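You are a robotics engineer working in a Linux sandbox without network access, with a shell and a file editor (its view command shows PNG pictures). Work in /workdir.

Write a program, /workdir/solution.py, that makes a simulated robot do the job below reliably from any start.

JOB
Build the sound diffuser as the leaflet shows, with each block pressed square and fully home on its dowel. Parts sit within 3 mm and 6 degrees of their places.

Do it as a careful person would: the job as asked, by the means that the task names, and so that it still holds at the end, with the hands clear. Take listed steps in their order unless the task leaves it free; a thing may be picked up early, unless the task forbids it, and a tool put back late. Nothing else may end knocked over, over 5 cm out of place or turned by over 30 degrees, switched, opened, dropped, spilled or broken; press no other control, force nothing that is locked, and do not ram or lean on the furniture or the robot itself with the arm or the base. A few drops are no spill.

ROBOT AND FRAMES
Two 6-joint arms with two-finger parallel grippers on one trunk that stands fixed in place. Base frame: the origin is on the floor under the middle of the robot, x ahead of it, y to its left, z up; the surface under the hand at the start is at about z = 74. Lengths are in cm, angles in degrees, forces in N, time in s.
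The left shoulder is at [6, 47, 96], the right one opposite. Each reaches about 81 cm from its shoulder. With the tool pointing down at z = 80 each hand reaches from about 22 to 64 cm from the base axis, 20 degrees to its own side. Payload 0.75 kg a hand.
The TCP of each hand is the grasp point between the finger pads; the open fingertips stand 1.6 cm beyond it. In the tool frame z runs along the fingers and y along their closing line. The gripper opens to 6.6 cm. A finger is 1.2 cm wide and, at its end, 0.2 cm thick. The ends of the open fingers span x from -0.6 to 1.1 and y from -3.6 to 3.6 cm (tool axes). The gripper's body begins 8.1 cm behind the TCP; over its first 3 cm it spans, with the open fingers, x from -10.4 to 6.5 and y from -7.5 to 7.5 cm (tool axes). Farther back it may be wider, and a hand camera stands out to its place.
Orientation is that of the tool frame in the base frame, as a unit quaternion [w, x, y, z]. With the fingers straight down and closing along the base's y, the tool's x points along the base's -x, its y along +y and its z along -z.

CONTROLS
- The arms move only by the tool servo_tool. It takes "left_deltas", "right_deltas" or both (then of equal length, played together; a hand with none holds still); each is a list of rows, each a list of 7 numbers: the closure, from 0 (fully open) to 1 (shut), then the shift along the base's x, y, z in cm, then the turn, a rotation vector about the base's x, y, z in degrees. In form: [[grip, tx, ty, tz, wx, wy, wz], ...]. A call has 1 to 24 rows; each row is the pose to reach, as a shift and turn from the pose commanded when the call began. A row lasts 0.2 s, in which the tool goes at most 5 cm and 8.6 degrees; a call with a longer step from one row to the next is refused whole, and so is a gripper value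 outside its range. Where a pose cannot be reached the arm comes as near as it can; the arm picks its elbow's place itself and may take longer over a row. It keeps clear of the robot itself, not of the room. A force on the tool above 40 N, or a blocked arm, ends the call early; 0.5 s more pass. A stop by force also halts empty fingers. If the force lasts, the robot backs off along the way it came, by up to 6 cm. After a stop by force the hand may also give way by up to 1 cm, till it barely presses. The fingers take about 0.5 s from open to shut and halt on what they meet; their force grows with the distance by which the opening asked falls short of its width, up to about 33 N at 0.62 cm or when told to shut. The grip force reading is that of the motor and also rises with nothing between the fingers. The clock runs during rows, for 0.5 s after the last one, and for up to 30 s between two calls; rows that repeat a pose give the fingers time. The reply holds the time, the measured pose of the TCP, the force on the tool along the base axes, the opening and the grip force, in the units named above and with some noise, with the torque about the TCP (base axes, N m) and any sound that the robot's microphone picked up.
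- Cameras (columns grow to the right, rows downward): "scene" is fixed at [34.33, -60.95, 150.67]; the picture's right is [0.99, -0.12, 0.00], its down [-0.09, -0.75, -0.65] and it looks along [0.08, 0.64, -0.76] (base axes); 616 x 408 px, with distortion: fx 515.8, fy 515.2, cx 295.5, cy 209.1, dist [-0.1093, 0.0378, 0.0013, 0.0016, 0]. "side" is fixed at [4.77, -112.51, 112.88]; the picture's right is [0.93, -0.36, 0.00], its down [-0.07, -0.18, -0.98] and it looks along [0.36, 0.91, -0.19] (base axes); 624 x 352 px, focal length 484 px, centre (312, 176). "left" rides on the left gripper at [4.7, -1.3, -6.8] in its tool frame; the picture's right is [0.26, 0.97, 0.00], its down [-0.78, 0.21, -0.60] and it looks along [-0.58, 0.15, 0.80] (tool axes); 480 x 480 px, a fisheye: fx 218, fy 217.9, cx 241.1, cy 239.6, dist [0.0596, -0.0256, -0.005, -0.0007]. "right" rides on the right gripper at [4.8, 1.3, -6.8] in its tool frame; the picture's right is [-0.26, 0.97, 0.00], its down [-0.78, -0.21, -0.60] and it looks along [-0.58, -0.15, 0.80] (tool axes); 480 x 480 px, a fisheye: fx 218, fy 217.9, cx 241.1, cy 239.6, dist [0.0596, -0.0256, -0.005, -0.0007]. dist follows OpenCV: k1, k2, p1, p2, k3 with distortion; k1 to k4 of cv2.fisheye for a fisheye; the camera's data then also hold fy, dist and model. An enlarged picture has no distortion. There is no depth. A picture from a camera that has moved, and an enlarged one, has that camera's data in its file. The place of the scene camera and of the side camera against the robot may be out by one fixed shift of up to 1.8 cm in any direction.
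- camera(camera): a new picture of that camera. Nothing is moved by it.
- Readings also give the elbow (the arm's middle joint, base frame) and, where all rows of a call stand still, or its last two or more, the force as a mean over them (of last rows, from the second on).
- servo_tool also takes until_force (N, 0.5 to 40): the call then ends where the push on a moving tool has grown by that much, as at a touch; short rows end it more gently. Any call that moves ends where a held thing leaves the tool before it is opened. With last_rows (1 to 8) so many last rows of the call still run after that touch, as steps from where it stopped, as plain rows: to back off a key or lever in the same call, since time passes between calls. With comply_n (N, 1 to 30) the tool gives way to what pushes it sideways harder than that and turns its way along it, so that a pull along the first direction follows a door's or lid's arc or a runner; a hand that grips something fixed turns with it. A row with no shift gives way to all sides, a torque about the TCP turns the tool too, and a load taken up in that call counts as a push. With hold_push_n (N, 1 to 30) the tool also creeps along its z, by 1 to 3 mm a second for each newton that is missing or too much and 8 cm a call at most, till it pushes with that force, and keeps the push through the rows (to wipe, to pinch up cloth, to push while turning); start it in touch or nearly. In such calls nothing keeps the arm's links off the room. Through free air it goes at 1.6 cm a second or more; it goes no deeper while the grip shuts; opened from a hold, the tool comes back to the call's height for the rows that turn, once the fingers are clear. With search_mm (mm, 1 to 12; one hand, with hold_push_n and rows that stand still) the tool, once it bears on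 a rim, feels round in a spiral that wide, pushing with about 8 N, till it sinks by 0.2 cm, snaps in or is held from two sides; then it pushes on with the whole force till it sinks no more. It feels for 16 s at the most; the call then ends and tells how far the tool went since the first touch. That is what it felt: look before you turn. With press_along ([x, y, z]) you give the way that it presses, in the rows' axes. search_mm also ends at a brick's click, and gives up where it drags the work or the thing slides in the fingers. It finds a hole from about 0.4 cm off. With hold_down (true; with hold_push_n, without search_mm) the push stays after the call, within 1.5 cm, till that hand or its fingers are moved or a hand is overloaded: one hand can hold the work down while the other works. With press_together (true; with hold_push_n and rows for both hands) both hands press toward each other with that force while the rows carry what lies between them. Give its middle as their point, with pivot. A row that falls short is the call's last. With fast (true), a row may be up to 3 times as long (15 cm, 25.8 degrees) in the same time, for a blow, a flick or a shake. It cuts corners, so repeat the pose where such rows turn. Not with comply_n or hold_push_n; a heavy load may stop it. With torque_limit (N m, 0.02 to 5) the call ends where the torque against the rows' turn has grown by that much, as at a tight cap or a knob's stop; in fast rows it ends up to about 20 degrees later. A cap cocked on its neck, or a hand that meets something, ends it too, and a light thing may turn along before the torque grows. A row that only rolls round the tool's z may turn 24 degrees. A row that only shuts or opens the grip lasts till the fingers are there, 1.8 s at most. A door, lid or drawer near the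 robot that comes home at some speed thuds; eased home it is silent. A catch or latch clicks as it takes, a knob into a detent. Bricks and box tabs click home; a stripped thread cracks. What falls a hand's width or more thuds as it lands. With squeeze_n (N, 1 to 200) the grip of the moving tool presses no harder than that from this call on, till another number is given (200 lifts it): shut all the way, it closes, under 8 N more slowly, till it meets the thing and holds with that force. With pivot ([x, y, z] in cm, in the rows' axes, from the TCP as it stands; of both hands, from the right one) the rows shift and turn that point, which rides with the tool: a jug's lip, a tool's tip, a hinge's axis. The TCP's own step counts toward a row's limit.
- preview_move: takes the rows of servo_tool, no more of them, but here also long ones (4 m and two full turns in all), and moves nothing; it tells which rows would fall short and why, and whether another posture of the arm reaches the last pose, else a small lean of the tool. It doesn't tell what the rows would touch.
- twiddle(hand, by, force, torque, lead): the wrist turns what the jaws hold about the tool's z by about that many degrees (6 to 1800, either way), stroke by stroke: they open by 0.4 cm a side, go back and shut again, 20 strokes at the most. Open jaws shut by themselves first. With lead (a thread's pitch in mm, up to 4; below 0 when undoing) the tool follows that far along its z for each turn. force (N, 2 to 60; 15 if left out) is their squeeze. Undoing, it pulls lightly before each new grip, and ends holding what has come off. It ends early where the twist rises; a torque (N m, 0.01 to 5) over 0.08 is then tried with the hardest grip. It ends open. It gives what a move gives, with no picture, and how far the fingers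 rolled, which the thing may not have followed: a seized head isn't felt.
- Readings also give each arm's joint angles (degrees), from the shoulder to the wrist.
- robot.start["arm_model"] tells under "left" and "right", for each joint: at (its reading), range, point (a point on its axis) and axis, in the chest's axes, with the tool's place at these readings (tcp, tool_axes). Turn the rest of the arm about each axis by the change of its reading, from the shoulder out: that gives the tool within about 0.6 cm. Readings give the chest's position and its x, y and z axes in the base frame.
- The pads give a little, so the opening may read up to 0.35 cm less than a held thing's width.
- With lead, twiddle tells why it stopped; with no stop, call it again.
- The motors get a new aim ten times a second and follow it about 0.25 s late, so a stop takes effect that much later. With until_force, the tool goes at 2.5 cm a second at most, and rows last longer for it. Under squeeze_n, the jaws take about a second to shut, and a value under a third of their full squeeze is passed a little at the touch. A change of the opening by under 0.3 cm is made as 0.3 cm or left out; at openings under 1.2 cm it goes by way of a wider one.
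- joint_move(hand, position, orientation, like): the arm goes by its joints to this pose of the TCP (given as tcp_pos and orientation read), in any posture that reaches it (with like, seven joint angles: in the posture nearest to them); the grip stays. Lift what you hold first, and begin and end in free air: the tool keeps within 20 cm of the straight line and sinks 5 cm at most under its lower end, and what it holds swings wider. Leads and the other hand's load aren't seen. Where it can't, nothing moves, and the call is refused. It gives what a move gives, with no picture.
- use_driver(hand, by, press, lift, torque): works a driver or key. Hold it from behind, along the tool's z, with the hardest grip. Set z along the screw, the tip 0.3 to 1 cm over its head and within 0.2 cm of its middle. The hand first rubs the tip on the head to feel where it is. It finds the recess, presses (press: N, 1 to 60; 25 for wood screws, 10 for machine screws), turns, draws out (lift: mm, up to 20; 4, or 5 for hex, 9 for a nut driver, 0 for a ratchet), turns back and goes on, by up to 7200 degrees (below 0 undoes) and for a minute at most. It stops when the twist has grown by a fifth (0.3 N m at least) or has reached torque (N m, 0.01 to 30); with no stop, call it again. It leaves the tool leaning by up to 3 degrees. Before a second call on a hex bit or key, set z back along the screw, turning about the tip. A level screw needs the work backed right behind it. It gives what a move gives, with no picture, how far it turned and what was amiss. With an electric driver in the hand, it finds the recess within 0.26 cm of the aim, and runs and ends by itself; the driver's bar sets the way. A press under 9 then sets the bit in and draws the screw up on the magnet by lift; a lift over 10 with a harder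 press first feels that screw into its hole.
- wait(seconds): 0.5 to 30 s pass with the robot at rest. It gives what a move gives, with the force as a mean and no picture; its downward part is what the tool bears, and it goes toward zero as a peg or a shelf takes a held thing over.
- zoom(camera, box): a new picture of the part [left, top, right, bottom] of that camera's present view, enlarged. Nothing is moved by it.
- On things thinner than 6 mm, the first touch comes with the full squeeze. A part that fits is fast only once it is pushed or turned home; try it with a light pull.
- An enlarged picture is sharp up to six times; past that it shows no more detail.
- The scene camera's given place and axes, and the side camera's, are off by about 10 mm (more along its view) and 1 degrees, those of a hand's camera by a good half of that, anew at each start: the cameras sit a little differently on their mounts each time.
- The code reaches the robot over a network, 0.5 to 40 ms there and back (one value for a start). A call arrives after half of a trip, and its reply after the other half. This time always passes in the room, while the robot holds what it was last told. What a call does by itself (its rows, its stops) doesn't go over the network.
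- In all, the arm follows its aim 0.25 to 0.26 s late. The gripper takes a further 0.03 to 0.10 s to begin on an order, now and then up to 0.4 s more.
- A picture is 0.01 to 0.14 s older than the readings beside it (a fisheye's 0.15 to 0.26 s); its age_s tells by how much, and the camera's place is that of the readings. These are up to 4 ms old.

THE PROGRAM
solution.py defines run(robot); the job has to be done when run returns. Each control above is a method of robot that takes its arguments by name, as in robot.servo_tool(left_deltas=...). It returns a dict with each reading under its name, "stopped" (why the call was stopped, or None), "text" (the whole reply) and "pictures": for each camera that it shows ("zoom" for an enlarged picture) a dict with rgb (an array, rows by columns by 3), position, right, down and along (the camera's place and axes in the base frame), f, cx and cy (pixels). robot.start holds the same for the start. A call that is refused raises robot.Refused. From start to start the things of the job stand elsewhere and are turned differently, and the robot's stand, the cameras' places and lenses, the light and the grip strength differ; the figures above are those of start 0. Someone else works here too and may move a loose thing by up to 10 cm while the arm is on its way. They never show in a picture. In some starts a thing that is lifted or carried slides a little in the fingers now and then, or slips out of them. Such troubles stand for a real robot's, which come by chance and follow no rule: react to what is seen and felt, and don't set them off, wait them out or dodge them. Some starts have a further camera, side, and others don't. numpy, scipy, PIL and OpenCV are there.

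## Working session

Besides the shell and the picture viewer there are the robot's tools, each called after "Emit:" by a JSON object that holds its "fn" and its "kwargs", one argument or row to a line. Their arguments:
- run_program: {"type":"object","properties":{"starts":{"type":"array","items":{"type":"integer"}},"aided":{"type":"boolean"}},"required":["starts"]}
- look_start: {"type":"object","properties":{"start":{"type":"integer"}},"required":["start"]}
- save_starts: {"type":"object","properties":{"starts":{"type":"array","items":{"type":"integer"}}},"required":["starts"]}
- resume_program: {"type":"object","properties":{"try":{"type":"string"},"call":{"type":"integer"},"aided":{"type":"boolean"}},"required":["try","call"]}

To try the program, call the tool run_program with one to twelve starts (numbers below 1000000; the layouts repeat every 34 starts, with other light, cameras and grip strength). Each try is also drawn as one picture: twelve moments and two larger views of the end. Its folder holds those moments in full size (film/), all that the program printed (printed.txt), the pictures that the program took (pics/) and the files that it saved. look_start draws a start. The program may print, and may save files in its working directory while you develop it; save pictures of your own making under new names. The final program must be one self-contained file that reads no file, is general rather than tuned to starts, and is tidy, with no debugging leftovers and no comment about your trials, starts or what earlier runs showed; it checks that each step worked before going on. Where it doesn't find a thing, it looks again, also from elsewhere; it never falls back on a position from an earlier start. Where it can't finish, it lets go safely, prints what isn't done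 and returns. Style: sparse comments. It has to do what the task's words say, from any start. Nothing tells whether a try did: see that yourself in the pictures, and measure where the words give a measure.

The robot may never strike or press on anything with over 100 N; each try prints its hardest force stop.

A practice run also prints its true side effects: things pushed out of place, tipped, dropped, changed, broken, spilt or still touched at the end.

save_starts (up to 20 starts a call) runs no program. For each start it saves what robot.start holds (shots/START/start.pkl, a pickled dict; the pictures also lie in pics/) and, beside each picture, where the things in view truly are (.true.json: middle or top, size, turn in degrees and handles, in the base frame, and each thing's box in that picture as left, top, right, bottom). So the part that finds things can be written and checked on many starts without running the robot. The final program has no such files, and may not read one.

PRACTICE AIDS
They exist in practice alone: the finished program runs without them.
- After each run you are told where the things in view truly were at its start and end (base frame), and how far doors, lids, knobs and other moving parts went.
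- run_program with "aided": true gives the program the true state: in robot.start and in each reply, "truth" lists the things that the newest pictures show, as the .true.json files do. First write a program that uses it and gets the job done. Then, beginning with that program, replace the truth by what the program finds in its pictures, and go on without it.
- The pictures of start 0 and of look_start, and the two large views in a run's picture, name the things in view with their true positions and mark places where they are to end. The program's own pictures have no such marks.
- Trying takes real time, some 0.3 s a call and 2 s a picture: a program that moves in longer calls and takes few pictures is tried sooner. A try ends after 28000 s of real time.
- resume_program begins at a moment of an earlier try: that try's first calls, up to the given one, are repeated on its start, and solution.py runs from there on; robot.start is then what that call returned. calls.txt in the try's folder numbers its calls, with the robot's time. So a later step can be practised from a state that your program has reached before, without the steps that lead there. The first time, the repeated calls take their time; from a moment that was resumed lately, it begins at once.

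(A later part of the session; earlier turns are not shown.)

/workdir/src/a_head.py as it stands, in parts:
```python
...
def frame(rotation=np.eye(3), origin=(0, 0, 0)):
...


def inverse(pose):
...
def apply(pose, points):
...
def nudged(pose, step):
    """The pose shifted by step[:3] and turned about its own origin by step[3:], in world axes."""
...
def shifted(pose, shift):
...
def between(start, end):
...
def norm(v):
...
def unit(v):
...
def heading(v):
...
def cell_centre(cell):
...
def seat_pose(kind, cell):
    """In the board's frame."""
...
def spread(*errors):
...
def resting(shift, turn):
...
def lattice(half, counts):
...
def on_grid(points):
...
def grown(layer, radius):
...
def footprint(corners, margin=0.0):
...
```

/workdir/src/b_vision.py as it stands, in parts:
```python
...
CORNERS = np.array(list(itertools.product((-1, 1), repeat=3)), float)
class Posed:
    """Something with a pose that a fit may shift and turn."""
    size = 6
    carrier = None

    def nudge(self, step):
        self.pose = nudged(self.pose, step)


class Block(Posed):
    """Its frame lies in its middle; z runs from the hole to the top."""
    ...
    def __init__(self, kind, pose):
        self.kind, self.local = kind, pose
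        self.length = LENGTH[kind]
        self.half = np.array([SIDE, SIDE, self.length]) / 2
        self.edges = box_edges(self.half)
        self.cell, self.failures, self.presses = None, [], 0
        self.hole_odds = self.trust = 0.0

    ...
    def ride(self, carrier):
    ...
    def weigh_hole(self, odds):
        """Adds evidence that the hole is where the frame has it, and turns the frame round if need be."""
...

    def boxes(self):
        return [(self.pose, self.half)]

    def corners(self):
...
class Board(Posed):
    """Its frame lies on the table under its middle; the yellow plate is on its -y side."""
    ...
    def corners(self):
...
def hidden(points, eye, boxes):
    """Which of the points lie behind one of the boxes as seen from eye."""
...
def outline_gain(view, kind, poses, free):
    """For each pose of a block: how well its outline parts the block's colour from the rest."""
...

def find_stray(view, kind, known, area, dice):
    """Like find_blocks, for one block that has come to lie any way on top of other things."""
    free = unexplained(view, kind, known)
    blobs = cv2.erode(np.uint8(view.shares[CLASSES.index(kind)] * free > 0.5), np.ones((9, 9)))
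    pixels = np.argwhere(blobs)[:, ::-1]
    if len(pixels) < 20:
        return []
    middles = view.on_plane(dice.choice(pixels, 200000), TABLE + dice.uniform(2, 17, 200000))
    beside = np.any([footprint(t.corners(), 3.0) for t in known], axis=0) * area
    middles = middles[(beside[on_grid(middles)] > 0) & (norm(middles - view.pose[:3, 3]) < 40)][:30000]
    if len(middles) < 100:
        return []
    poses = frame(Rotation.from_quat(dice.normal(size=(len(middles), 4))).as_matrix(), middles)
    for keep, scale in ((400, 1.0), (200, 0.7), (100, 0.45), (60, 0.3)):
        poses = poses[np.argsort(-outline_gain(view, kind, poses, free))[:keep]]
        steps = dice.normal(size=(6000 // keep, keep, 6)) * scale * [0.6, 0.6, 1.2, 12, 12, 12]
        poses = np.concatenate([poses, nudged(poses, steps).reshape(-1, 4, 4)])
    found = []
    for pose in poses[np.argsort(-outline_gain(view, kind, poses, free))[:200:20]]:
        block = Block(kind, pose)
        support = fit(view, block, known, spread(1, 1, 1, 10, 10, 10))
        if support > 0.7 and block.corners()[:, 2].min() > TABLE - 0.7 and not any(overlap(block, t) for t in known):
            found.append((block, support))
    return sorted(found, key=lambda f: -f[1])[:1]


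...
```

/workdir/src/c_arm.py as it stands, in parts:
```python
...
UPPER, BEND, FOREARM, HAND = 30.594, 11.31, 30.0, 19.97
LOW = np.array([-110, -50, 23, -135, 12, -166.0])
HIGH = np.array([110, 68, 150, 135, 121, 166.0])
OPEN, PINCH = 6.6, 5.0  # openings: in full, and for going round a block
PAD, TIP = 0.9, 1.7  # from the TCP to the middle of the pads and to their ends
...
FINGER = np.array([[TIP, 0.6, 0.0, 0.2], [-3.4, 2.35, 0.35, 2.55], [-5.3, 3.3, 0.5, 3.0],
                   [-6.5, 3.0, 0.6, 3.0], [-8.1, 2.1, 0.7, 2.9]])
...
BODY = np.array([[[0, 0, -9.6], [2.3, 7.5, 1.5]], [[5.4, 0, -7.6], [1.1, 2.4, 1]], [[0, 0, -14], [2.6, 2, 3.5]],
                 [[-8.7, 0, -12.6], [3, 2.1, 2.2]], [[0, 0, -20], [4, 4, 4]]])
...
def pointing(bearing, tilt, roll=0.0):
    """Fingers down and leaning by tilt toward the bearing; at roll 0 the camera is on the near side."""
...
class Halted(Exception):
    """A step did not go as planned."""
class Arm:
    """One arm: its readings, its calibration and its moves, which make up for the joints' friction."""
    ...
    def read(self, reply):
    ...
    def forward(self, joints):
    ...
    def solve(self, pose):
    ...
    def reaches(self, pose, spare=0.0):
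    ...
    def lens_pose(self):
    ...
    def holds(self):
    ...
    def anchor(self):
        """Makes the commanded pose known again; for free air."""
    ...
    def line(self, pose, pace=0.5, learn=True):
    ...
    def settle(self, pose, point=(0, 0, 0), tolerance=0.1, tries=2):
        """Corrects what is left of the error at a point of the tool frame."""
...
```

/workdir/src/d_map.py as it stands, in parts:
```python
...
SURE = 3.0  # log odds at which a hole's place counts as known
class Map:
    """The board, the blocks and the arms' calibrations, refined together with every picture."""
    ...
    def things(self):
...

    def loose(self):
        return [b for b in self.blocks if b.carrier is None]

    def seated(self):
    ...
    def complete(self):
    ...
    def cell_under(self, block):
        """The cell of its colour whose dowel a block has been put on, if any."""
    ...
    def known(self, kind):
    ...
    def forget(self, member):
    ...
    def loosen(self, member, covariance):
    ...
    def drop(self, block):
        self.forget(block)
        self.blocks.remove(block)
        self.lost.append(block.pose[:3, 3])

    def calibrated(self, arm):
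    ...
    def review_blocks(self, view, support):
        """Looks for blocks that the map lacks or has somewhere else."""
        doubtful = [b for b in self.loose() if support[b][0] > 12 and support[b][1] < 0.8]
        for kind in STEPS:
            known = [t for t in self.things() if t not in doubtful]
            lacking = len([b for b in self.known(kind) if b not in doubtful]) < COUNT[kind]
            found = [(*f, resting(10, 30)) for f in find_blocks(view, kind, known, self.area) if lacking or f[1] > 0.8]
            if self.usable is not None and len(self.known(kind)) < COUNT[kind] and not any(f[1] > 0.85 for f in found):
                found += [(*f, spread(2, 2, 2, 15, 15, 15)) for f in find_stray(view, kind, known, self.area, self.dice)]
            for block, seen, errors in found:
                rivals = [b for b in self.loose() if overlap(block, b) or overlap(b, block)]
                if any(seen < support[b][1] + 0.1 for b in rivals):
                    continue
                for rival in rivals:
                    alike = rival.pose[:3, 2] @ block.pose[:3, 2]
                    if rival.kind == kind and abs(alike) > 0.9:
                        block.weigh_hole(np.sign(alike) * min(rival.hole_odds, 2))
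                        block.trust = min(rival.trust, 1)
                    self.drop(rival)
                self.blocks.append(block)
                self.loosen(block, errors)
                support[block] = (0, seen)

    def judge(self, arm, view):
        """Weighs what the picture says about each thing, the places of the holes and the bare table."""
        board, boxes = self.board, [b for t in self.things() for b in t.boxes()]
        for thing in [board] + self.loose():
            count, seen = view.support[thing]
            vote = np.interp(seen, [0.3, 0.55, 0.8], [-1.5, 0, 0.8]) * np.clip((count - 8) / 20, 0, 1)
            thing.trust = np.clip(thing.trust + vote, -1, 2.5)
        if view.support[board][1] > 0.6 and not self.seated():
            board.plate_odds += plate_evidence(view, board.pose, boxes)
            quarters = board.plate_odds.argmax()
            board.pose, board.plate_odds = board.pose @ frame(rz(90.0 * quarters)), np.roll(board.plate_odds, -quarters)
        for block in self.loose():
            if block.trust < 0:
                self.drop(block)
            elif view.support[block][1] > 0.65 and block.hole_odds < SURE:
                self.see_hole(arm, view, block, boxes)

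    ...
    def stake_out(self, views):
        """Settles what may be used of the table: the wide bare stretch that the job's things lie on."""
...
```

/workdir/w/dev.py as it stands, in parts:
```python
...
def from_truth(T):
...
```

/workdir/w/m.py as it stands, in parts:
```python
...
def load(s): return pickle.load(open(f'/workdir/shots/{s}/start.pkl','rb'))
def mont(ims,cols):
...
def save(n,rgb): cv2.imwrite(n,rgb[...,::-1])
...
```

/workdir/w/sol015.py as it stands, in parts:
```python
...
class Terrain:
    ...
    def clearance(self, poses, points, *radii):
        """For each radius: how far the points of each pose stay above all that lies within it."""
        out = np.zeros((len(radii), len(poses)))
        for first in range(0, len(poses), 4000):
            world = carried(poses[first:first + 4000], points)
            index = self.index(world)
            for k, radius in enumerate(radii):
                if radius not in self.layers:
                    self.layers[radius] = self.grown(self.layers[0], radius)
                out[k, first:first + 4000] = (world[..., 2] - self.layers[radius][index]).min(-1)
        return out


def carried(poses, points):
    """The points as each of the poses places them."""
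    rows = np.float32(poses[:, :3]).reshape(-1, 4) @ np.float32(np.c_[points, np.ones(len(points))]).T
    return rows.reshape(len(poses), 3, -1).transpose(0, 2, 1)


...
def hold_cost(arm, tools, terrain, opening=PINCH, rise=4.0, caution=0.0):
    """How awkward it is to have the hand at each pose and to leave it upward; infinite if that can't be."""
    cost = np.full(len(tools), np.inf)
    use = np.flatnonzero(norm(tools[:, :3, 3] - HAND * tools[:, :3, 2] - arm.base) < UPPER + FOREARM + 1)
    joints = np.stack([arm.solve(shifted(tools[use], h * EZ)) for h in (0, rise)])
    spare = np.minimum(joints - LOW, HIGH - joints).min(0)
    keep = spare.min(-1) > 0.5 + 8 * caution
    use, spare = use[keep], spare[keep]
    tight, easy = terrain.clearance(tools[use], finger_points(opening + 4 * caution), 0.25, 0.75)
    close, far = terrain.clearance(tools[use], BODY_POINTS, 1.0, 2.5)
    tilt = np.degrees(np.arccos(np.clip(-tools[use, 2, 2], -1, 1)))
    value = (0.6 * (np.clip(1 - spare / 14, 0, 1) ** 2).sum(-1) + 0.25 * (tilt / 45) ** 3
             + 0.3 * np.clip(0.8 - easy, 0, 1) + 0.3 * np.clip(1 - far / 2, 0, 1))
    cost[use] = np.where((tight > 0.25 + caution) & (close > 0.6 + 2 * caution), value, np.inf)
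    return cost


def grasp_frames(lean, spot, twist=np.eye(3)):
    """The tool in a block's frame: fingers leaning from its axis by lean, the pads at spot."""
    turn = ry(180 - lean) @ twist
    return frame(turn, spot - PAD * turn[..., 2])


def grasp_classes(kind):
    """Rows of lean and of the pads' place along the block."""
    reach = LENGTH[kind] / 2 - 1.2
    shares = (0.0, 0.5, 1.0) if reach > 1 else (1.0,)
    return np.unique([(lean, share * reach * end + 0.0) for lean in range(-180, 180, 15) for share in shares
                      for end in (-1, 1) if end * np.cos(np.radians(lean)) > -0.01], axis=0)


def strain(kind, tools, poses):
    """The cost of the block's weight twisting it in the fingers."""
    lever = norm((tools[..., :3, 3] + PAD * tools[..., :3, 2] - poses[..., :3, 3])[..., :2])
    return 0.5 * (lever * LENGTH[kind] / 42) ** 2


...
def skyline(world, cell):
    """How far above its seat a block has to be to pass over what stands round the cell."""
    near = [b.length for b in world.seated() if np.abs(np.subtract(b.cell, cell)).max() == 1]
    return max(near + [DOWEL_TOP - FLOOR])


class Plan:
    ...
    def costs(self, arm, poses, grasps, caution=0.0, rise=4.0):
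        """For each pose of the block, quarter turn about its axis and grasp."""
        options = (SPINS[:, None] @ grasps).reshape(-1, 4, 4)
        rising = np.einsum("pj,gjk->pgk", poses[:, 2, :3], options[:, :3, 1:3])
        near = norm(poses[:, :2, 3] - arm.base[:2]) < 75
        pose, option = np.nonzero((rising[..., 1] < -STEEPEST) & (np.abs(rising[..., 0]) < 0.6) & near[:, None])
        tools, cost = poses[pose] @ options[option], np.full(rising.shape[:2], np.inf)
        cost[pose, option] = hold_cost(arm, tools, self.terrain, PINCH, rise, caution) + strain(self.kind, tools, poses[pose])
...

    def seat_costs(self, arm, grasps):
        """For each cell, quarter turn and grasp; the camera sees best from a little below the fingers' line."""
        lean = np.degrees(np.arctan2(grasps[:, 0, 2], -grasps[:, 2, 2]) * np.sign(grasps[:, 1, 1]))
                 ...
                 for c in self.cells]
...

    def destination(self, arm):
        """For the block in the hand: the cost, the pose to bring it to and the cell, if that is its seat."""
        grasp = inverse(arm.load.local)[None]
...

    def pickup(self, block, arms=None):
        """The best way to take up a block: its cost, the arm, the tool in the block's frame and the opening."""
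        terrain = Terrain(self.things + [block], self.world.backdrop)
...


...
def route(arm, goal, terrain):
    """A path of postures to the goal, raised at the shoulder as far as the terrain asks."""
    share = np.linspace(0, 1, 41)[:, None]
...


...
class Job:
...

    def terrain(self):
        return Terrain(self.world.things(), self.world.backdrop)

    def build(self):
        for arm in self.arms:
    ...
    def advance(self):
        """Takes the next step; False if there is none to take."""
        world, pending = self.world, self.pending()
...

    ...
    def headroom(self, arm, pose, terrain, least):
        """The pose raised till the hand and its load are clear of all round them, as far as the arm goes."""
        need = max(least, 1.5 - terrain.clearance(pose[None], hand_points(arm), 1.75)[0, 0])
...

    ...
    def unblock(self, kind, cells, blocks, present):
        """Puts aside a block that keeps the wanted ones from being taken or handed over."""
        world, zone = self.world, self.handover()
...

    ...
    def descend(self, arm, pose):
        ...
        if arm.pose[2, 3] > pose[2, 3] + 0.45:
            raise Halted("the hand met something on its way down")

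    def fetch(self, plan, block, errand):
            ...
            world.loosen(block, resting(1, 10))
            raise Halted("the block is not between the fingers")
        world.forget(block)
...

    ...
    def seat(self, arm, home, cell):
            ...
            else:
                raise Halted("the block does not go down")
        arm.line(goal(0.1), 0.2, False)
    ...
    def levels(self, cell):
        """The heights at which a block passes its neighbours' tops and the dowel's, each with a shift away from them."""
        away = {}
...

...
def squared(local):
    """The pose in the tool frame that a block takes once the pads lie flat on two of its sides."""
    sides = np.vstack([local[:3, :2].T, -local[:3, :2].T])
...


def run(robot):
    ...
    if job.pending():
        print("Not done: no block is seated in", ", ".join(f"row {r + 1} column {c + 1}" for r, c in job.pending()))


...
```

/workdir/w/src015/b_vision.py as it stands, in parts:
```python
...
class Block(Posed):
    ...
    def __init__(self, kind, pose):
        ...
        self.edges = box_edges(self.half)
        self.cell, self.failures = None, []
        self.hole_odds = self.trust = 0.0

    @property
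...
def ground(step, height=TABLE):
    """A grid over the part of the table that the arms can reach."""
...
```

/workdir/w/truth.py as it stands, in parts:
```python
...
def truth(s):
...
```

```bash
cd /workdir/src; cat > e_plan.py <<'E'


# ---------------------------------------------------------------- planning

STEEPEST = np.cos(np.radians(61))
SPINS = frame(rz(90.0 * np.arange(4)))
STAND = (17.5, 88.5)  # front and top of the robot's own stand
# From a shoulder to a cell, within which a block can be lifted over its neighbours and lowered with ease.
COMFORT = {"cream": 60.0, "teal": 59.5, "orange": 58.0, "brown": 56.0}


class Terrain:
    """The height of all that a hand or its load may meet; what lies beyond the bounds is taken to be tall."""

    def __init__(self, things, bounds):
        (right, left, far), x, y = bounds, GRID[..., 0], GRID[..., 1]
        aside = np.clip(2 * (np.maximum(right - y, y - left) - 8), 0, 14)
        heights = np.float32(TABLE + np.maximum(2 * (x - far), aside))
        boxes = [box for thing in things for box in thing.boxes()]
        for board in [t for t in things if t.kind == "board"]:
            half = np.array([DOWEL_RADIUS, DOWEL_RADIUS, DOWEL_TOP / 2])
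            boxes += [(board.pose @ frame(origin=d + half[2] * EZ), half) for d in board.dowels]
        for pose, half in boxes:
            rows, columns = on_grid(apply(pose, CORNERS * half))
            patch = np.s_[rows.min():rows.max() + 1, columns.min():columns.max() + 1]
            start, run = apply(inverse(pose), GRID[patch]), np.where(np.abs(pose[2, :3]) < 1e-9, 1e-9, pose[2, :3])
            a, b = (-half - start) / run, (half - start) / run
            enter, leave = np.minimum(a, b).max(-1), np.maximum(a, b).min(-1)
            heights[patch] = np.maximum(heights[patch], TABLE + leave * (enter < leave))
        self.layers = {0: heights}

    def clearance(self, poses, points, *radii):
        """For each radius: how far the points of each pose stay above all that lies within it."""
        out = np.zeros((len(radii), len(poses)))
        for first in range(0, len(poses), 4000):
            world = carried(poses[first:first + 4000], points)
            index = on_grid(world)
            for k, radius in enumerate(radii):
                if radius not in self.layers:
                    self.layers[radius] = grown(self.layers[0], radius)
                heights = np.where(world[..., 0] < STAND[0] + radius, STAND[1], self.layers[radius][index])
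                out[k, first:first + 4000] = (world[..., 2] - heights).min(-1)
        return out


def carried(poses, points):
    """The points as each of the poses places them."""
    rows = np.float32(poses[:, :3]).reshape(-1, 4) @ np.float32(np.c_[points, np.ones(len(points))]).T
    return rows.reshape(len(poses), 3, len(points)).transpose(0, 2, 1)


def finger_points(opening):
    out = []
    for z in (TIP, 0.8, -0.2, -1.5, -3.4, -5.3):
        half, inner, outer = (np.interp(-z, -FINGER[:, 0], column) for column in FINGER.T[1:])
        out += [[x, side * (opening / 2 + y), z] for side in (-1, 1) for x in (-half, half) for y in (inner, outer)]
    return np.array(out)


BODY_POINTS = np.vstack([middle + lattice(half, (2, 2 + 2 * (half[1] > 5), 2)) for middle, half in BODY])


def hand_points(arm):
    points = [BODY_POINTS, finger_points(arm.gap)]
    if arm.load:
        points.append(apply(arm.load.local, lattice(arm.load.half, (3, 3, 5))))
    return np.vstack(points)


def hold_cost(arm, tools, terrain, opening=PINCH, rise=4.0, caution=0.0):
    """How awkward it is to have the hand at each pose and to leave it upward; infinite if that can't be."""
    cost = np.full(len(tools), np.inf)
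    use = np.flatnonzero(norm(tools[:, :3, 3] - HAND * tools[:, :3, 2] - arm.base) < UPPER + FOREARM + 1)
    joints = np.stack([arm.solve(shifted(tools[use], h * EZ)) for h in (0, rise)])
    spare = np.minimum(joints - LOW, HIGH - joints).min(0)
    keep = spare.min(-1) > max(0.5 + 8 * caution, 0.1)
    use, spare = use[keep], spare[keep]
    tight, easy = terrain.clearance(tools[use], finger_points(opening + 4 * caution), 0.25, 0.75)
    close, far = terrain.clearance(tools[use], BODY_POINTS, 1.0, 2.5)
    tilt = np.degrees(np.arccos(np.clip(-tools[use, 2, 2], -1, 1)))
    value = (0.6 * (np.clip(1 - spare / 14, 0, 1) ** 2).sum(-1) + 0.25 * (tilt / 45) ** 3
             + 0.3 * np.clip(0.8 - easy, 0, 1) + 0.3 * np.clip(1 - far / 2, 0, 1))
    cost[use] = np.where((tight > 0.25 + caution) & (close > 0.6 + 2 * caution), value, np.inf)
    return cost


def grasp_frames(lean, spot, twist=np.eye(3)):
    """The tool in a block's frame: fingers leaning from its axis by lean, the pads at spot."""
    turn = ry(180 - lean) @ twist
    return frame(turn, spot - PAD * turn[..., 2])


def grasp_classes(kind):
    """Rows of lean and of the pads' place along the block."""
    reach = LENGTH[kind] / 2 - 1.2
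    shares = (0.0, 0.5, 1.0) if reach > 1 else (1.0,)
    return np.unique([(lean, share * reach * end + 0.0) for lean in range(-180, 180, 15) for share in shares
                      for end in (-1, 1) if end * np.cos(np.radians(lean)) > -0.01], axis=0)


def strain(kind, tools, poses):
    """The cost of the block's weight twisting it in the fingers."""
    lever = norm((tools[..., :3, 3] + PAD * tools[..., :3, 2] - poses[..., :3, 3])[..., :2])
    return 0.5 * (lever * LENGTH[kind] / 42) ** 2


def skyline(world, cell):
    """How far above its seat a block has to be to pass over what stands round the cell."""
    near = [b.length for b in world.seated() if np.abs(np.subtract(b.cell, cell)).max() == 1]
    return max(near + [DOWEL_TOP - FLOOR])


def distances(arms, points):
    return np.array([norm(points[..., :2] - arm.base[:2]) for arm in arms])


class Plan:
    """The cheapest chains of regrasps that bring a block of one kind to one of the cells.

    With no cells, the block goes out of the way: off the reserved area, and handy for a board at the goal.
    """

    def __init__(self, world, kind, cells=(), reserved=0, goal=None, without=()):
        self.world, self.kind, self.cells, self.errand = world, kind, cells, (cells, reserved, goal)
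        self.things = [t for t in world.things() if t not in without]
        self.terrain = Terrain(self.things, world.bounds)
        self.classes = grasp_classes(kind)
        self.grasps = grasp_frames(self.classes[:, 0], self.classes[:, 1:] * EZ)
        self.places, self.place_cost = self.free_places(reserved)
        tables = {arm: self.costs(arm, self.places, self.grasps, 0.1).min(1) for arm in world.arms}
        seats = {arm: self.seat_costs(arm, self.grasps, 0.1).min((0, 1), initial=np.inf) for arm in world.arms}
        self.onward = np.full(len(self.places), np.inf) if cells else self.parking_costs(tables, goal)
        for _ in range(5):
            rest = (self.place_cost + self.onward)[:, None]
            self.held = {arm: np.minimum(seats[arm], (tables[arm] + rest).min(0, initial=np.inf)) for arm in tables}
            if cells:
                self.onward = 1 + np.min([(tables[arm] + self.held[arm]).min(1) for arm in tables], axis=0)

    def free_places(self, reserved):
        world, half = self.world, np.array([SIDE, SIDE, LENGTH[self.kind]]) / 2
        blocked = (1 - world.usable * (world.grey if self.kind == "cream" else 1)) | reserved
        spots = ground(3.0).reshape(-1, 3) + np.r_[world.dice.uniform(-1.5, 1.5, 2), 0]
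        spots = spots[(distances(world.arms, spots).min(0) < 61) & (np.abs(spots[:, 1]) < 54) & (blocked[on_grid(spots)] == 0)]
        yaws = np.arange(0, 360, 30) + world.dice.uniform(0, 30)
        turns = np.concatenate([rz(yaws[:3]), rz(yaws) @ ry(90)])
        places = frame(turns, spots[:, None] + (np.abs(turns[:, 2]) @ half)[:, None] * EZ).reshape(-1, 4, 4)
        points = lattice(half, (3, 3, 2 + int(half[2])))
        places = places[~grown(blocked, 1.25)[on_grid(carried(places, points))].any(1)]
        crowded = self.terrain.clearance(places, points, 1.25, 2.5, 4.0) < -0.5
        fringe = grown(1 - world.usable, 3.5)[on_grid(carried(places, points))].any(1)
        cost = 0.15 * crowded[1] + 0.1 * crowded[2] + 0.25 * fringe + 0.004 * norm(places[:, :3, 3] - world.board.pose[:3, 3])
        return places[~crowded[0]], cost[~crowded[0]]

    def parking_costs(self, tables, goal):
        """Prefers low blocks that the arm nearest to the goal takes up again with ease."""
        arms, goal = self.world.arms, self.world.board.pose[:3, 3] if goal is None else goal
        easiest = tables[arms[distances(arms, goal).argmin()]][:, np.abs(self.classes[:, 0]) < 50].min(1)
        return 0.5 * np.minimum(easiest, 2) + 0.2 * (self.places[:, 2, 3] - TABLE)

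    def costs(self, arm, poses, grasps, caution=0.0, rise=4.0):
        """For each pose of the block, quarter turn about its axis and grasp."""
        options = (SPINS[:, None] @ grasps).reshape(-1, 4, 4)
        rising = np.einsum("pj,gjk->pgk", poses[:, 2, :3], options[:, :3, 1:3])
        near = norm(poses[:, :2, 3] - arm.base[:2]) < 75
        steep = rising[..., 1] < -STEEPEST - min(caution, 0)
        pose, option = np.nonzero(steep & (np.abs(rising[..., 0]) < 0.6) & near[:, None])
        tools, cost = poses[pose] @ options[option], np.full(rising.shape[:2], np.inf)
        cost[pose, option] = hold_cost(arm, tools, self.terrain, PINCH, rise, caution) + strain(self.kind, tools, poses[pose])
        return cost.reshape(len(poses), 4, len(grasps))

    def seat_costs(self, arm, grasps, caution):
        """For each cell, quarter turn and grasp; the camera sees best from a little below the fingers' line."""
        lean = np.degrees(np.arctan2(grasps[:, 0, 2], -grasps[:, 2, 2]) * np.sign(grasps[:, 1, 1]))
        depth = LENGTH[self.kind] / 2 - (grasps[:, 2, 3] + PAD * grasps[:, 2, 2])
        extra = 0.3 * ((lean - 12) / 18) ** 2 + 0.25 * np.maximum(depth - 1.5, 0)
        seats = [self.costs(arm, self.seat(c)[None], grasps, caution, skyline(self.world, c) + 1.5)[0] for c in self.cells]
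        return np.reshape(seats, (len(seats), 4, len(grasps))) + np.where(np.abs(lean - 12) < 40 - 30 * caution, extra, np.inf)

    def seat(self, cell):
        return self.world.board.pose @ seat_pose(self.kind, cell)

    def destination(self, arm):
        """For the block in the hand: the cost, the pose to bring it to and the cell, if that is its seat."""
        block, grasp = arm.load, inverse(arm.load.local)[None]
        options = [(np.inf, None, None)]
        if len(self.places):
            rest = 0.5 + self.place_cost + np.minimum(self.onward, 20) + block.setbacks(self.places)
            cost = self.costs(arm, self.places, grasp, -0.05)[..., 0] + rest[:, None]
            place, spin = np.unravel_index(cost.argmin(), cost.shape)
            options.append((cost.min(), self.places[place] @ SPINS[spin], None))
        if self.cells and block.hole_odds >= SURE:
            seats = np.array([self.seat(c) for c in self.cells])
            cost = self.seat_costs(arm, grasp, -0.1)[..., 0] + block.setbacks(seats)[:, None]
            cell, spin = np.unravel_index(cost.argmin(), cost.shape)
            options.append((cost.min(), seats[cell] @ SPINS[spin], self.cells[cell]))
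        return min(options, key=lambda o: o[0])

    def pickup(self, block, obstacles=()):
        """The best way to take up a block: its cost, the arm, the tool in the block's frame and the opening."""
        terrain = Terrain([*self.things, *obstacles], self.world.bounds)
        best = (np.inf, None, None, None)
        for crooked in (False, True):
            angles = (0, -14, 14, -27, 27) if crooked else (0,)
            variants = np.array(list(itertools.product(range(len(self.classes)), (0, 0.5, 1.0), angles, angles)))
            classes, back, tip, twist = variants[:, 0].astype(int), *variants.T[1:]
            lean, along = self.classes[classes].T
            spot = np.clip(along[:, None] * EZ - back[:, None] * ry(180 - lean)[..., 2], 0.9 - block.half, block.half - 0.9)
            askew = np.hypot(tip, twist)
            extra = 0.15 * back + np.where(askew > 32, np.inf, (askew > 0) * 1.3 + (askew / 20) ** 2)
            grasps = (SPINS[:, None] @ grasp_frames(lean, spot, rx(tip) @ rz(twist))).reshape(-1, 4, 4)
            tools, opening = block.pose @ grasps, OPEN if crooked else PINCH
            for arm in self.world.arms:
                cost = np.tile(self.held[arm][classes] + extra, 4) + strain(self.kind, tools, block.pose)
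                use = np.flatnonzero((cost < best[0]) & (tools[:, 2, 2] < -STEEPEST) & (np.abs(tools[:, 2, 1]) < 0.6))
                cost = cost[use] + hold_cost(arm, tools[use], terrain, opening) + block.setbacks(tools[use], True)
                cost += 0.0006 * np.abs(arm.solve(tools[use]) - arm.joints).max(-1, initial=0)
                if cost.min(initial=np.inf) < best[0]:
                    best = (cost.min(), arm, grasps[use[cost.argmin()]], opening)
            if best[0] < 4:
                break
        return best

    def easiest(self, blocks):
        return min([(self.pickup(b)[0], b) for b in blocks] + [(np.inf, None)], key=lambda o: o[0])


def board_slide(world, gain):
    """The shift that brings the free cells within easy reach, or None if none is better by that gain."""
    board, blocks, cells = world.board, world.loose(), world.pending()
    shifts = np.array([(x, y, 0) for x in np.arange(-27, 10, 1.0) for y in np.arange(-25, 26, 1.0)])
    still = norm(shifts).argmin()
    middles = apply(board.pose, [cell_centre(c) for c in cells]) + shifts[:, None]
    excess = distances(world.arms, middles) - [COMFORT[PLAN[r][c]] for r, c in cells]
    cost = 1.5 * np.maximum(excess.min(0), 0).max(1)
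    if cost[still] < gain:
        return None
    outline = carried(shifted(board.pose, shifts), lattice([OUTER + 2.0, OUTER + 2.0, 0], (16, 16, 1)))
    off = (1 - world.usable)[on_grid(outline)] | (outline[..., 0] < GRID[0, 0, 0])
    cost += 0.4 * np.maximum(off.sum(1) - 4, 0) * (np.arange(len(shifts)) != still)
    for k, arm in enumerate(world.arms):
        for kind in STEPS:
            own = sum(b.kind == kind and distances(world.arms, b.pose[:3, 3])[1 - k] > 64 for b in blocks)
            served = (excess[k] < 2) @ np.array([PLAN[r][c] == kind for r, c in cells], float)
            cost += 0.4 * np.maximum(own - served, 0)
    ways = unit(board.dowels[norm(board.dowels) > 5] @ board.pose[:3, :3].T)
    cost += 0.06 * norm(shifts) * (1 + 3 * np.arccos(np.clip(unit(shifts) @ ways.T, -1, 1)).min(1))
    room = ((distances(world.arms, GRID) < 60) * world.usable).sum((1, 2)) + 1
    bother = {b: 0.8 * room.max() / room[distances(world.arms, b.pose[:3, 3]).argmin()] + 3 * b.stuck for b in blocks}
    order = np.argsort(cost)[:200]
    total = cost[order] + [sum(bother[b] for b in in_the_way(world, shifts[k])) for k in order]
    best = order[total.argmin()]
    return shifts[best] if best != still and cost[best] < cost[still] - gain / 2 else None


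def swept(board, shift, margin):
    return footprint(np.vstack([board.corners(), board.corners() + shift]), margin)


def in_the_way(world, shift, margin=1.0):
    area = swept(world.board, shift, margin)
    return [b for b in world.loose() if area[on_grid(b.points())].any()]


def board_handle(world, shift):
    """For pulling the board by a dowel or a seated block that leads the way: arm, tool pose and width, or None."""
    board, terrain, best = world.board, world.terrain(), (np.inf, None)
    grips = [(c, DOWEL_TOP - 0.6, 2 * DOWEL_RADIUS, 15) for c in world.pending()]
    for cell, height, width, step in grips + [(b.cell, FLOOR + b.length - 1.2, SIDE, 90) for b in world.seated()]:
        turns = (rz(np.arange(0, 360, step))[:, None] @ ry(180 - np.array([-15, 0, 15, 30, 45]))).reshape(-1, 3, 3)
        tools = board.pose @ frame(turns, cell_centre(cell) + height * EZ - PAD * turns[..., 2])
        offset = board.pose[:3, :3] @ cell_centre(cell)
        astray = 0.5 * norm(np.cross(offset, unit(shift))) - 0.3 * offset @ unit(shift)
        for arm in world.arms:
            cost = astray + hold_cost(arm, tools, terrain, width + 1.6)
            cost[~(arm.reaches(shifted(tools, shift), 3) & arm.reaches(shifted(tools, shift + 4 * EZ), 3))] = np.inf
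            if cost.min() < best[0]:
                best = (cost.min(), (arm, tools[cost.argmin()], width))
    return best[1]


def tamping(world, block):
    """The arm, and the tool in the block's frame, for pressing on its top with the fingertips; or None."""
    tilts = np.tile(np.arange(-40, 41, 10.0), 24)
    turns = pointing(np.repeat(np.arange(0, 360, 15.0), 9), tilts)
    top = block.pose[:3, 3] + block.half[2] * EZ
    tools = frame(turns, top - TIP * turns[..., 2] + FINGER[0, 1] * np.abs(np.sin(np.radians(tilts)))[:, None] * EZ)
    terrain = Terrain([t for t in world.things() if t is not block], world.bounds)
    cost = np.array([hold_cost(arm, tools, terrain, NARROW, 3.0, 0.1) + (tilts / 30) ** 2
                     + 0.003 * np.abs(arm.solve(tools) - arm.joints).max(-1) for arm in world.arms])
    arm, option = np.unravel_index(cost.argmin(), cost.shape)
    return (world.arms[arm], inverse(block.pose) @ tools[option]) if cost.min() < np.inf else None


def viewpoint(world, arms, point, axis=None):
    """An arm and a new pose from which its camera sees the point, if an axis is given rather along that; or None."""
    dice, terrain, options = world.dice, world.terrain(), []
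    boxes = [box for thing in world.things() for box in thing.boxes()]
    for arm in arms:
        turns = pointing(heading(point - arm.base) + dice.normal(0, 40, 900), dice.uniform(0, 55, 900), dice.uniform(-180, 180, 900))
        aims = apply(arm.lens_pose(), dice.uniform([-11, -12, 20], [11, -2, 28], (900, 3)))
        if arm.load:
            aims = np.where(hidden(aims, arm.lens_pose()[:3, 3], [(arm.load.local, arm.load.half + 1)])[:, None], 0, aims)
        tools = frame(turns, point - (turns @ aims[..., None])[..., 0])
        tools = tools[arm.reaches(tools, 4) & (terrain.clearance(tools, hand_points(arm), 2.5)[0] > 4)]
        for tool in tools[:30]:
            eye = (tool @ arm.lens_pose())[:3, 3]
            way = unit(eye - point)
            cost = 0.004 * np.abs(arm.solve(tool) - arm.joints).max() + dice.uniform(0, 0.6)
            if axis is not None:
                cost += 3 * hidden((point + 7 * way)[None], eye, boxes)[0] - 3 * abs(way @ axis)
            options.append((cost, arm, tool))
    return min(options, key=lambda o: o[0])[1:] if options else None


def route(arm, goal, terrain):
    """A path of postures to the goal, raised at the shoulder as far as the terrain asks."""
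    share = np.linspace(0, 1, 41)[:, None]
    direct, points = arm.joints + share * (goal - arm.joints), hand_points(arm)
    ends = terrain.clearance(arm.forward(direct[[0, -1]]), points, 1.5)[0]
    wanted, best = min(1.5, ends.min() - 0.2), (-np.inf, None)
    for lift in (0, 2, 4, 6, 9, 12, 16, 20, 25):
        for ramp in (3, 8, 40):
            path = direct - lift * np.minimum(ramp * np.minimum(share, 1 - share), 1) * np.eye(6)[1]
            dense = path[:-1] + np.linspace(0, 1, 4)[1:, None, None] * np.diff(path, axis=0)
            clear = terrain.clearance(arm.forward(dense.reshape(-1, 6)), points, 1.5).min()
            if clear >= wanted:
                return path[1:]
            best = max(best, (clear, path[1:]), key=lambda b: b[0])
    return best[1]
E
cat > f_job.py <<'E'


# ---------------------------------------------------------------- the job

# Places to look from: x, y toward the arm's side, z, outward tilt and roll.
VANTAGE = ((46, 10, 100, 15, 140), (57, 22, 98, 35, 150), (45, 32, 98, 10, 80), (40, 16, 102, 0, 40),
           (36, 28, 96, -15, -10), (52, 20, 95, 38, -80), (44, 4, 96, 22, -145))
FIRM = 33.0  # N, as read; the robot stops at 40


class Job:
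    """Each step is chosen from the map as it stands, so one that fails is made good by the next."""

    def __init__(self, robot):
        self.troubles = (Halted, robot.Refused, ValueError)
        self.arms = [Arm(robot, "right"), Arm(robot, "left")]
        self.world = Map(self.arms)
        self.active, self.errand, self.searches = self.arms[1], (), 0
        self.tour, self.views, self.unsure = [], [], []

    def build(self):
        for _ in range(300):
            try:
                if not self.advance():
                    break
            except self.troubles as trouble:
                self.recover(trouble)

    def advance(self):
        """Takes the next step; False if there is none to take."""
        world, pending = self.world, self.world.pending()
        if world.usable is None:
            return self.survey()
        if world.board.trust < 0.9:
            return self.search()
        if self.active.load:
            return self.deliver(self.active)
        for block in world.loose():
            if world.cell_under(block):
                return self.secure(block)
        if not pending:
            return not self.inspect()
        kind = min((PLAN[r][c] for r, c in pending), key=STEPS.index)
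        blocks = [b for b in world.known(kind) if not b.cell]
        if world.complete():
            self.searches, world.lost = 0, []
        elif self.searches < 16 or not blocks:
            return self.search()
        cells = [(r, c) for r, c in pending if PLAN[r][c] == kind]
        if self.put_aside(in_the_way(world, 0, -0.5), swept(world.board, 0, 3.0)) or self.make_room(4.0):
            return True
        if len(cells) == COUNT[kind] and self.bring_in(kind):
            return True
        plan = Plan(world, kind, cells)
        cost, block = plan.easiest(blocks)
        if cost > 9 and (self.unblock(kind, cells, blocks, cost) or self.make_room(0.5)):
            return True
        return self.fetch(plan, block) if cost < np.inf else self.search(blocks)

    # Moving about

    def use(self, arm):
        if self.active is not arm:
            self.park(self.active)
        self.active = arm

    def park(self, arm):
        self.travel(arm, frame(pointing(10 * arm.sign, 0), [27, -42 * arm.sign, 104]))

    def headroom(self, arm, pose, least):
        """The pose raised till the hand and its load are clear of all round them, as far as the arm goes."""
        need = max(least, 1.5 - self.world.terrain().clearance(pose[None], hand_points(arm), 1.75)[0, 0])
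        options = shifted(pose, np.linspace(need, 0, 12)[:, None] * EZ)
        return options[np.argmax(arm.reaches(options))]

    def rise(self, arm, least=0.0):
        pose = self.headroom(arm, arm.pose, least)
        if pose[2, 3] > arm.pose[2, 3] + 0.3:
            arm.line(pose, 0.5)

    def travel(self, arm, pose):
        self.rise(arm)
        arm.anchor()
        arm.follow(route(arm, np.clip(arm.solve(pose), LOW, HIGH), self.world.terrain()), 0.8 if arm.load else 1.0)

    def hover(self, arm, pose, least):
        self.travel(arm, self.headroom(arm, pose, least))
        return self.world.look(arm)

    def descend(self, arm, pose):
        arm.line(pose, 0.3)
        if arm.pose[2, 3] > pose[2, 3] + 0.45:
            raise Halted("the hand met something on its way down")

    # Looking

    def survey(self):
        """One more picture of the tour that calibrates both arms and maps the table."""
        if not self.tour:
            if self.searches == 4:
                return False
            jitter = self.world.dice.uniform(-1, 1, 5) * [4, 6, 2, 5, 12] * (self.searches > 0)
            self.tour, self.searches = [(a, v + jitter) for a in self.arms for v in VANTAGE], self.searches + 1
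        arm, (x, y, z, tilt, roll) = self.tour.pop(0)
        point = np.array([x, -y * arm.sign, z])
        self.use(arm)
        view = self.hover(arm, frame(pointing(heading(point - arm.base), tilt, roll * arm.sign), point), 0)
        self.views += [view] * arm.oriented
        if not self.tour and all(self.world.calibrated(a) for a in self.arms):
            self.world.stake_out(self.views)
            self.views, self.searches = [], 0
        return True

    def observe(self, point, axis=None):
        choice = viewpoint(self.world, [self.active] if self.active.load else self.arms, point, axis)
        if not choice:
            return None
        arm, pose = choice
        self.use(arm)
        if not arm.load:
            self.rise(arm)
            arm.grip(max(arm.opening, PINCH))
        return self.hover(arm, pose, 0)

    def search(self, blocks=()):
        """Takes one more look for what is amiss, by turns near its last place and anywhere; False after too many."""
        world, turn = self.world, self.searches % 16
        places = [world.board.pose[:3, 3]] if world.board.trust < 0.9 else [b.pose[:3, 3] for b in blocks] or world.lost
        if places and turn < 8:
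            point = places[-1 - turn // 2 % len(places)] + world.dice.normal(0, 1.5 * turn, 3)
        else:
            point = world.dice.choice(GRID[world.usable > 0])
        self.searches += 1
        self.observe(np.r_[point[:2], TABLE + 2])
        return self.searches < 64

    def inspect(self):
        """Checks the finished diffuser from several sides and takes from the map what is not there."""
        world, shares = self.world, {}
        for _ in range(3):
            view = self.observe(world.board.pose[:3, 3] + 8 * EZ)
            for block in world.seated() if view and view.support[world.board][1] > 0.6 else []:
                count, seen = view.support[block]
                shares.setdefault(block, []).extend([seen] * (count > 15))
        for block in [b for b, seen in shares.items() if len(seen) > 1 and max(seen) < 0.25]:
            world.drop(block)
        return not world.pending()

    # Making room

    def shared_area(self):
        """The part of the table that both arms reach, where they hand blocks over."""
        return np.uint8(distances(self.arms, GRID).max(0) < 64)

    def make_room(self, gain):
        """If the board had better be nearer to an arm: clears its way or, with the way clear, slides it."""
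        world = self.world
        for _ in range(4):
            shift = board_slide(world, gain)
            if shift is None:
                return False
            blocks, goal = in_the_way(world, shift), Board(shifted(world.board.pose, shift))
            if not blocks:
                handles = [(board_handle(world, part), part) for part in (shift, shift / 2)]
                return any(handle and self.slide(*handle, part) for handle, part in handles)
            if self.put_aside(blocks, swept(world.board, shift, 1.5) | swept(goal, 0, 3.0), goal.pose[:3, 3]):
                return True
            for block in blocks:
                block.stuck += 1
        return False

    def put_aside(self, blocks, reserved, goal=None):
        for area in (reserved | self.shared_area(), reserved):
            plans = [Plan(self.world, kind, (), area, goal) for kind in STEPS if any(b.kind == kind for b in blocks)]
            options = [(*plan.easiest([b for b in blocks if b.kind == plan.kind]), plan) for plan in plans]
            cost, block, plan = min(options + [(np.inf, None, None)], key=lambda o: o[0])
            if cost < np.inf:
                return self.fetch(plan, block)
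        return False

    def bring_in(self, kind):
        """Fetches a far block of a later step if the blocks of the steps before would bar the way to it."""
        world = self.world
        for block in world.loose():
            if block.kind != kind and distances(self.arms, block.pose[:3, 3]).min() > 63:
                plan = Plan(world, block.kind, (), swept(world.board, 0, 3.0))
                built = [Block(PLAN[r][c], world.board.pose @ seat_pose(PLAN[r][c], (r, c))) for r, c in world.pending()]
                later = plan.pickup(block, [b for b in built if b.length <= block.length])[0]
                if later > plan.pickup(block)[0] + 3 and self.put_aside([block], swept(world.board, 0, 3.0)):
                    return True
        return False

    def unblock(self, kind, cells, blocks, present):
        """Puts aside a block that keeps the wanted ones from being taken or handed over."""
        world, shared = self.world, self.shared_area()
        others = [b for b in world.loose() if b not in blocks]
        crowding = [b for b in others if min(norm(b.pose[:3, 3] - t.pose[:3, 3]) for t in blocks) < 15]
        central = [b for b in others if shared[on_grid(b.corners())].any()]
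        for group in [[b] for b in crowding] + [central, crowding, others]:
            cost, block = Plan(world, kind, cells, without=group).easiest(blocks)
            if cost < present - 2:
                reserved = shared | swept(world.board, 0, 3.0) | footprint(block.corners(), 8.0)
                if self.put_aside([b for b in group if reserved[on_grid(b.corners())].any()], reserved):
                    return True
        return False

    def slide(self, arm, tool, width, shift):
        world, board = self.world, self.world.board
        grasp, before = inverse(board.pose) @ tool, board.pose
        self.use(arm)
        self.rise(arm)
        arm.grip(width + 1.6)
        self.hover(arm, tool, 6.0)
        if norm(between(before, board.pose)[:3]) > 1.5 or in_the_way(world, shift, 0.0):
            return True
        arm.line(shifted(board.pose @ grasp, 2.0 * EZ), 0.4)
        world.look(arm)
        self.descend(arm, board.pose @ grasp)
        arm.grip(0)
        if abs(arm.gap - width) > 0.3:
            raise Halted("the board is not between the fingers")
        start, before = arm.pose, board.pose
        try:
            arm.line(shifted(start, shift), 0.3, False)
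        finally:
            board.pose, board.trust = shifted(before, (arm.pose - start)[:3, 3] * [1, 1, 0]), -0.5
            world.loosen(board, resting(1, 4))
        arm.grip(width + 1.6)
        self.rise(arm, 5.0)
        return True

    # Handling blocks

    def fetch(self, plan, block):
        world = self.world
        if plan.cells and block.hole_odds < SURE:
            block.peeks += 1
            self.observe(block.pose[:3, 3], block.pose[:3, 2])
            block.weigh_hole(SURE * (block.peeks > 3))
            return True
        _, arm, grasp, opening = plan.pickup(block)
        before = block.pose

        def unmoved(view, share):
            change, (count, seen) = between(before, block.pose), view.support.get(block, (0, 0))
            if block in world.blocks and count > 15 and seen < share:
                block.failures.append(before @ grasp)
                return False
            return block in world.blocks and norm(change[:3]) < 0.7 and norm(change[3:]) < 7

        self.use(arm)
        self.rise(arm)
        arm.grip(opening)
        if not unmoved(self.hover(arm, before @ grasp, 5.5), 0.55):
            return True
        arm.line(shifted(block.pose @ grasp, 2.5 * EZ), 0.4)
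        if not unmoved(world.look(arm), 0.45):
            return True
        block.failures.append(before @ grasp)
        self.descend(arm, block.pose @ grasp)
        arm.grip(0)
        if not arm.holds():
            world.loosen(block, resting(1, 10))
            raise Halted("the block is not between the fingers")
        world.forget(block)
        block.ride(arm)
        block.local, block.failures, block.stuck, block.presses = squared(block.local), [], 0, 0
        arm.load, self.errand = block, plan.errand
        self.rise(arm, 3.0)
        world.look(arm)
        return True

    def deliver(self, arm):
        for errand in (self.errand, (), (), ()):
            cost, pose, cell = Plan(self.world, arm.load.kind, *errand).destination(arm)
            if cell and cost < np.inf:
                return self.seat(arm, inverse(self.world.board.pose) @ pose, cell)
            if cost < np.inf:
                return self.place(arm, pose)
        return False

    def still_held(self, arm, grasp):
        change = between(grasp, arm.load.local)
        return norm(change[:3]) < 0.4 and norm(change[3:]) < 4

    def place(self, arm, pose):
        block, grasp = arm.load, arm.load.local
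        self.hover(arm, pose @ inverse(grasp), 2.5)
        taken = self.world.terrain().clearance(pose[None], lattice(block.half, (3, 3, 5)), 0.5) < -0.5
        if taken or not self.still_held(arm, grasp):
            return True
        block.failures.append(pose)
        arm.line(shifted(pose, -0.1 * EZ) @ inverse(block.local), 0.3)
        if block.pose[2, 3] > pose[2, 3] + 0.45 and len(block.failures) < 3:
            raise Halted("the block met something on its way down")
        block.pose = frame(pose[:3, :3], [*block.pose[:2, 3], pose[2, 3]])
        return self.release(arm, resting(0.25, 2))

    def release(self, arm, errors):
        block, arm.load = arm.load, None
        block.ride(None)
        block.trust, block.failures = 1.5, []
        self.world.loosen(block, errors)
        arm.grip(PINCH)
        self.rise(arm, 4.5)
        self.world.look(arm)
        return True

    def seat(self, arm, home, cell):
        """Lowers the block past its neighbours onto its dowel; home is in the board's frame."""
        world, block, board = self.world, arm.load, self.world.board
        grasp, before = block.local, board.pose
        foot = apply(grasp, -block.half * EZ)

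        def goal(height, offset=(0, 0)):
            return board.pose @ shifted(home, [*offset, height]) @ inverse(block.local)

        def above():
            return (inverse(board.pose) @ block.pose)[2, 3] - home[2, 3]

        def confirm():
            world.look(arm)
            if not self.still_held(arm, grasp) or board.trust < 0.9 or norm(between(before, board.pose)[:3]) > 1:
                raise Halted("the block or the board has shifted")

        self.travel(arm, self.headroom(arm, goal(0), skyline(world, cell) + 2.0))
        confirm()
        for level, offset in levels(world, cell):
            for attempt in range(5):
                arm.line(goal(level + 0.6, offset), 0.3)
                if attempt or level == skyline(world, cell) or not offset.any():
                    confirm()
                aim = offset + (attempt > 1) * 0.15 * rz(120.0 * attempt)[:2, 0]
                arm.settle(goal(level + 0.3, aim), foot, 0.08)
                arm.line(goal(level - 0.85, aim), 0.2, False)
                for force in (6, 11):
                    if above() > level - 0.5:
                        arm.press(goal(above(), aim), foot, force, 4)
                if above() <= level - 0.5:
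                    break
            else:
                block.failures.append(board.pose @ home)
                block.weigh_hole(-min(2.5, block.hole_odds))
                raise Halted("the block does not go down")
        arm.line(goal(0.1), 0.2, False)
        world.look(arm)
        if above() > 0.9:
            raise Halted("the block is not on its dowel")
        arm.press(goal(above()), foot, 14)
        arm.press(arm.pose, foot, 2)
        return self.release(arm, spread(0.1, 0.1, 0.2, 1, 1, 1.5))

    def secure(self, block):
        """Presses a block that is on its dowel fully home with the fingertips, and checks how it sits."""
        world, cell = self.world, self.world.cell_under(block)
        block.presses += 1
        choice = block.presses < 5 and tamping(world, block)
        if choice:
            arm, touch = choice
            self.use(arm)
            self.rise(arm)
            arm.grip(NARROW)
            self.hover(arm, block.pose @ touch, 2.5)
            if block not in world.blocks or not world.cell_under(block):
                return True
            arm.line(block.pose @ touch, 0.3, False)
            force, contact = 16.0, block.pose @ touch
            for _ in range(5):
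                arm.press(contact, TIP * EZ, force)
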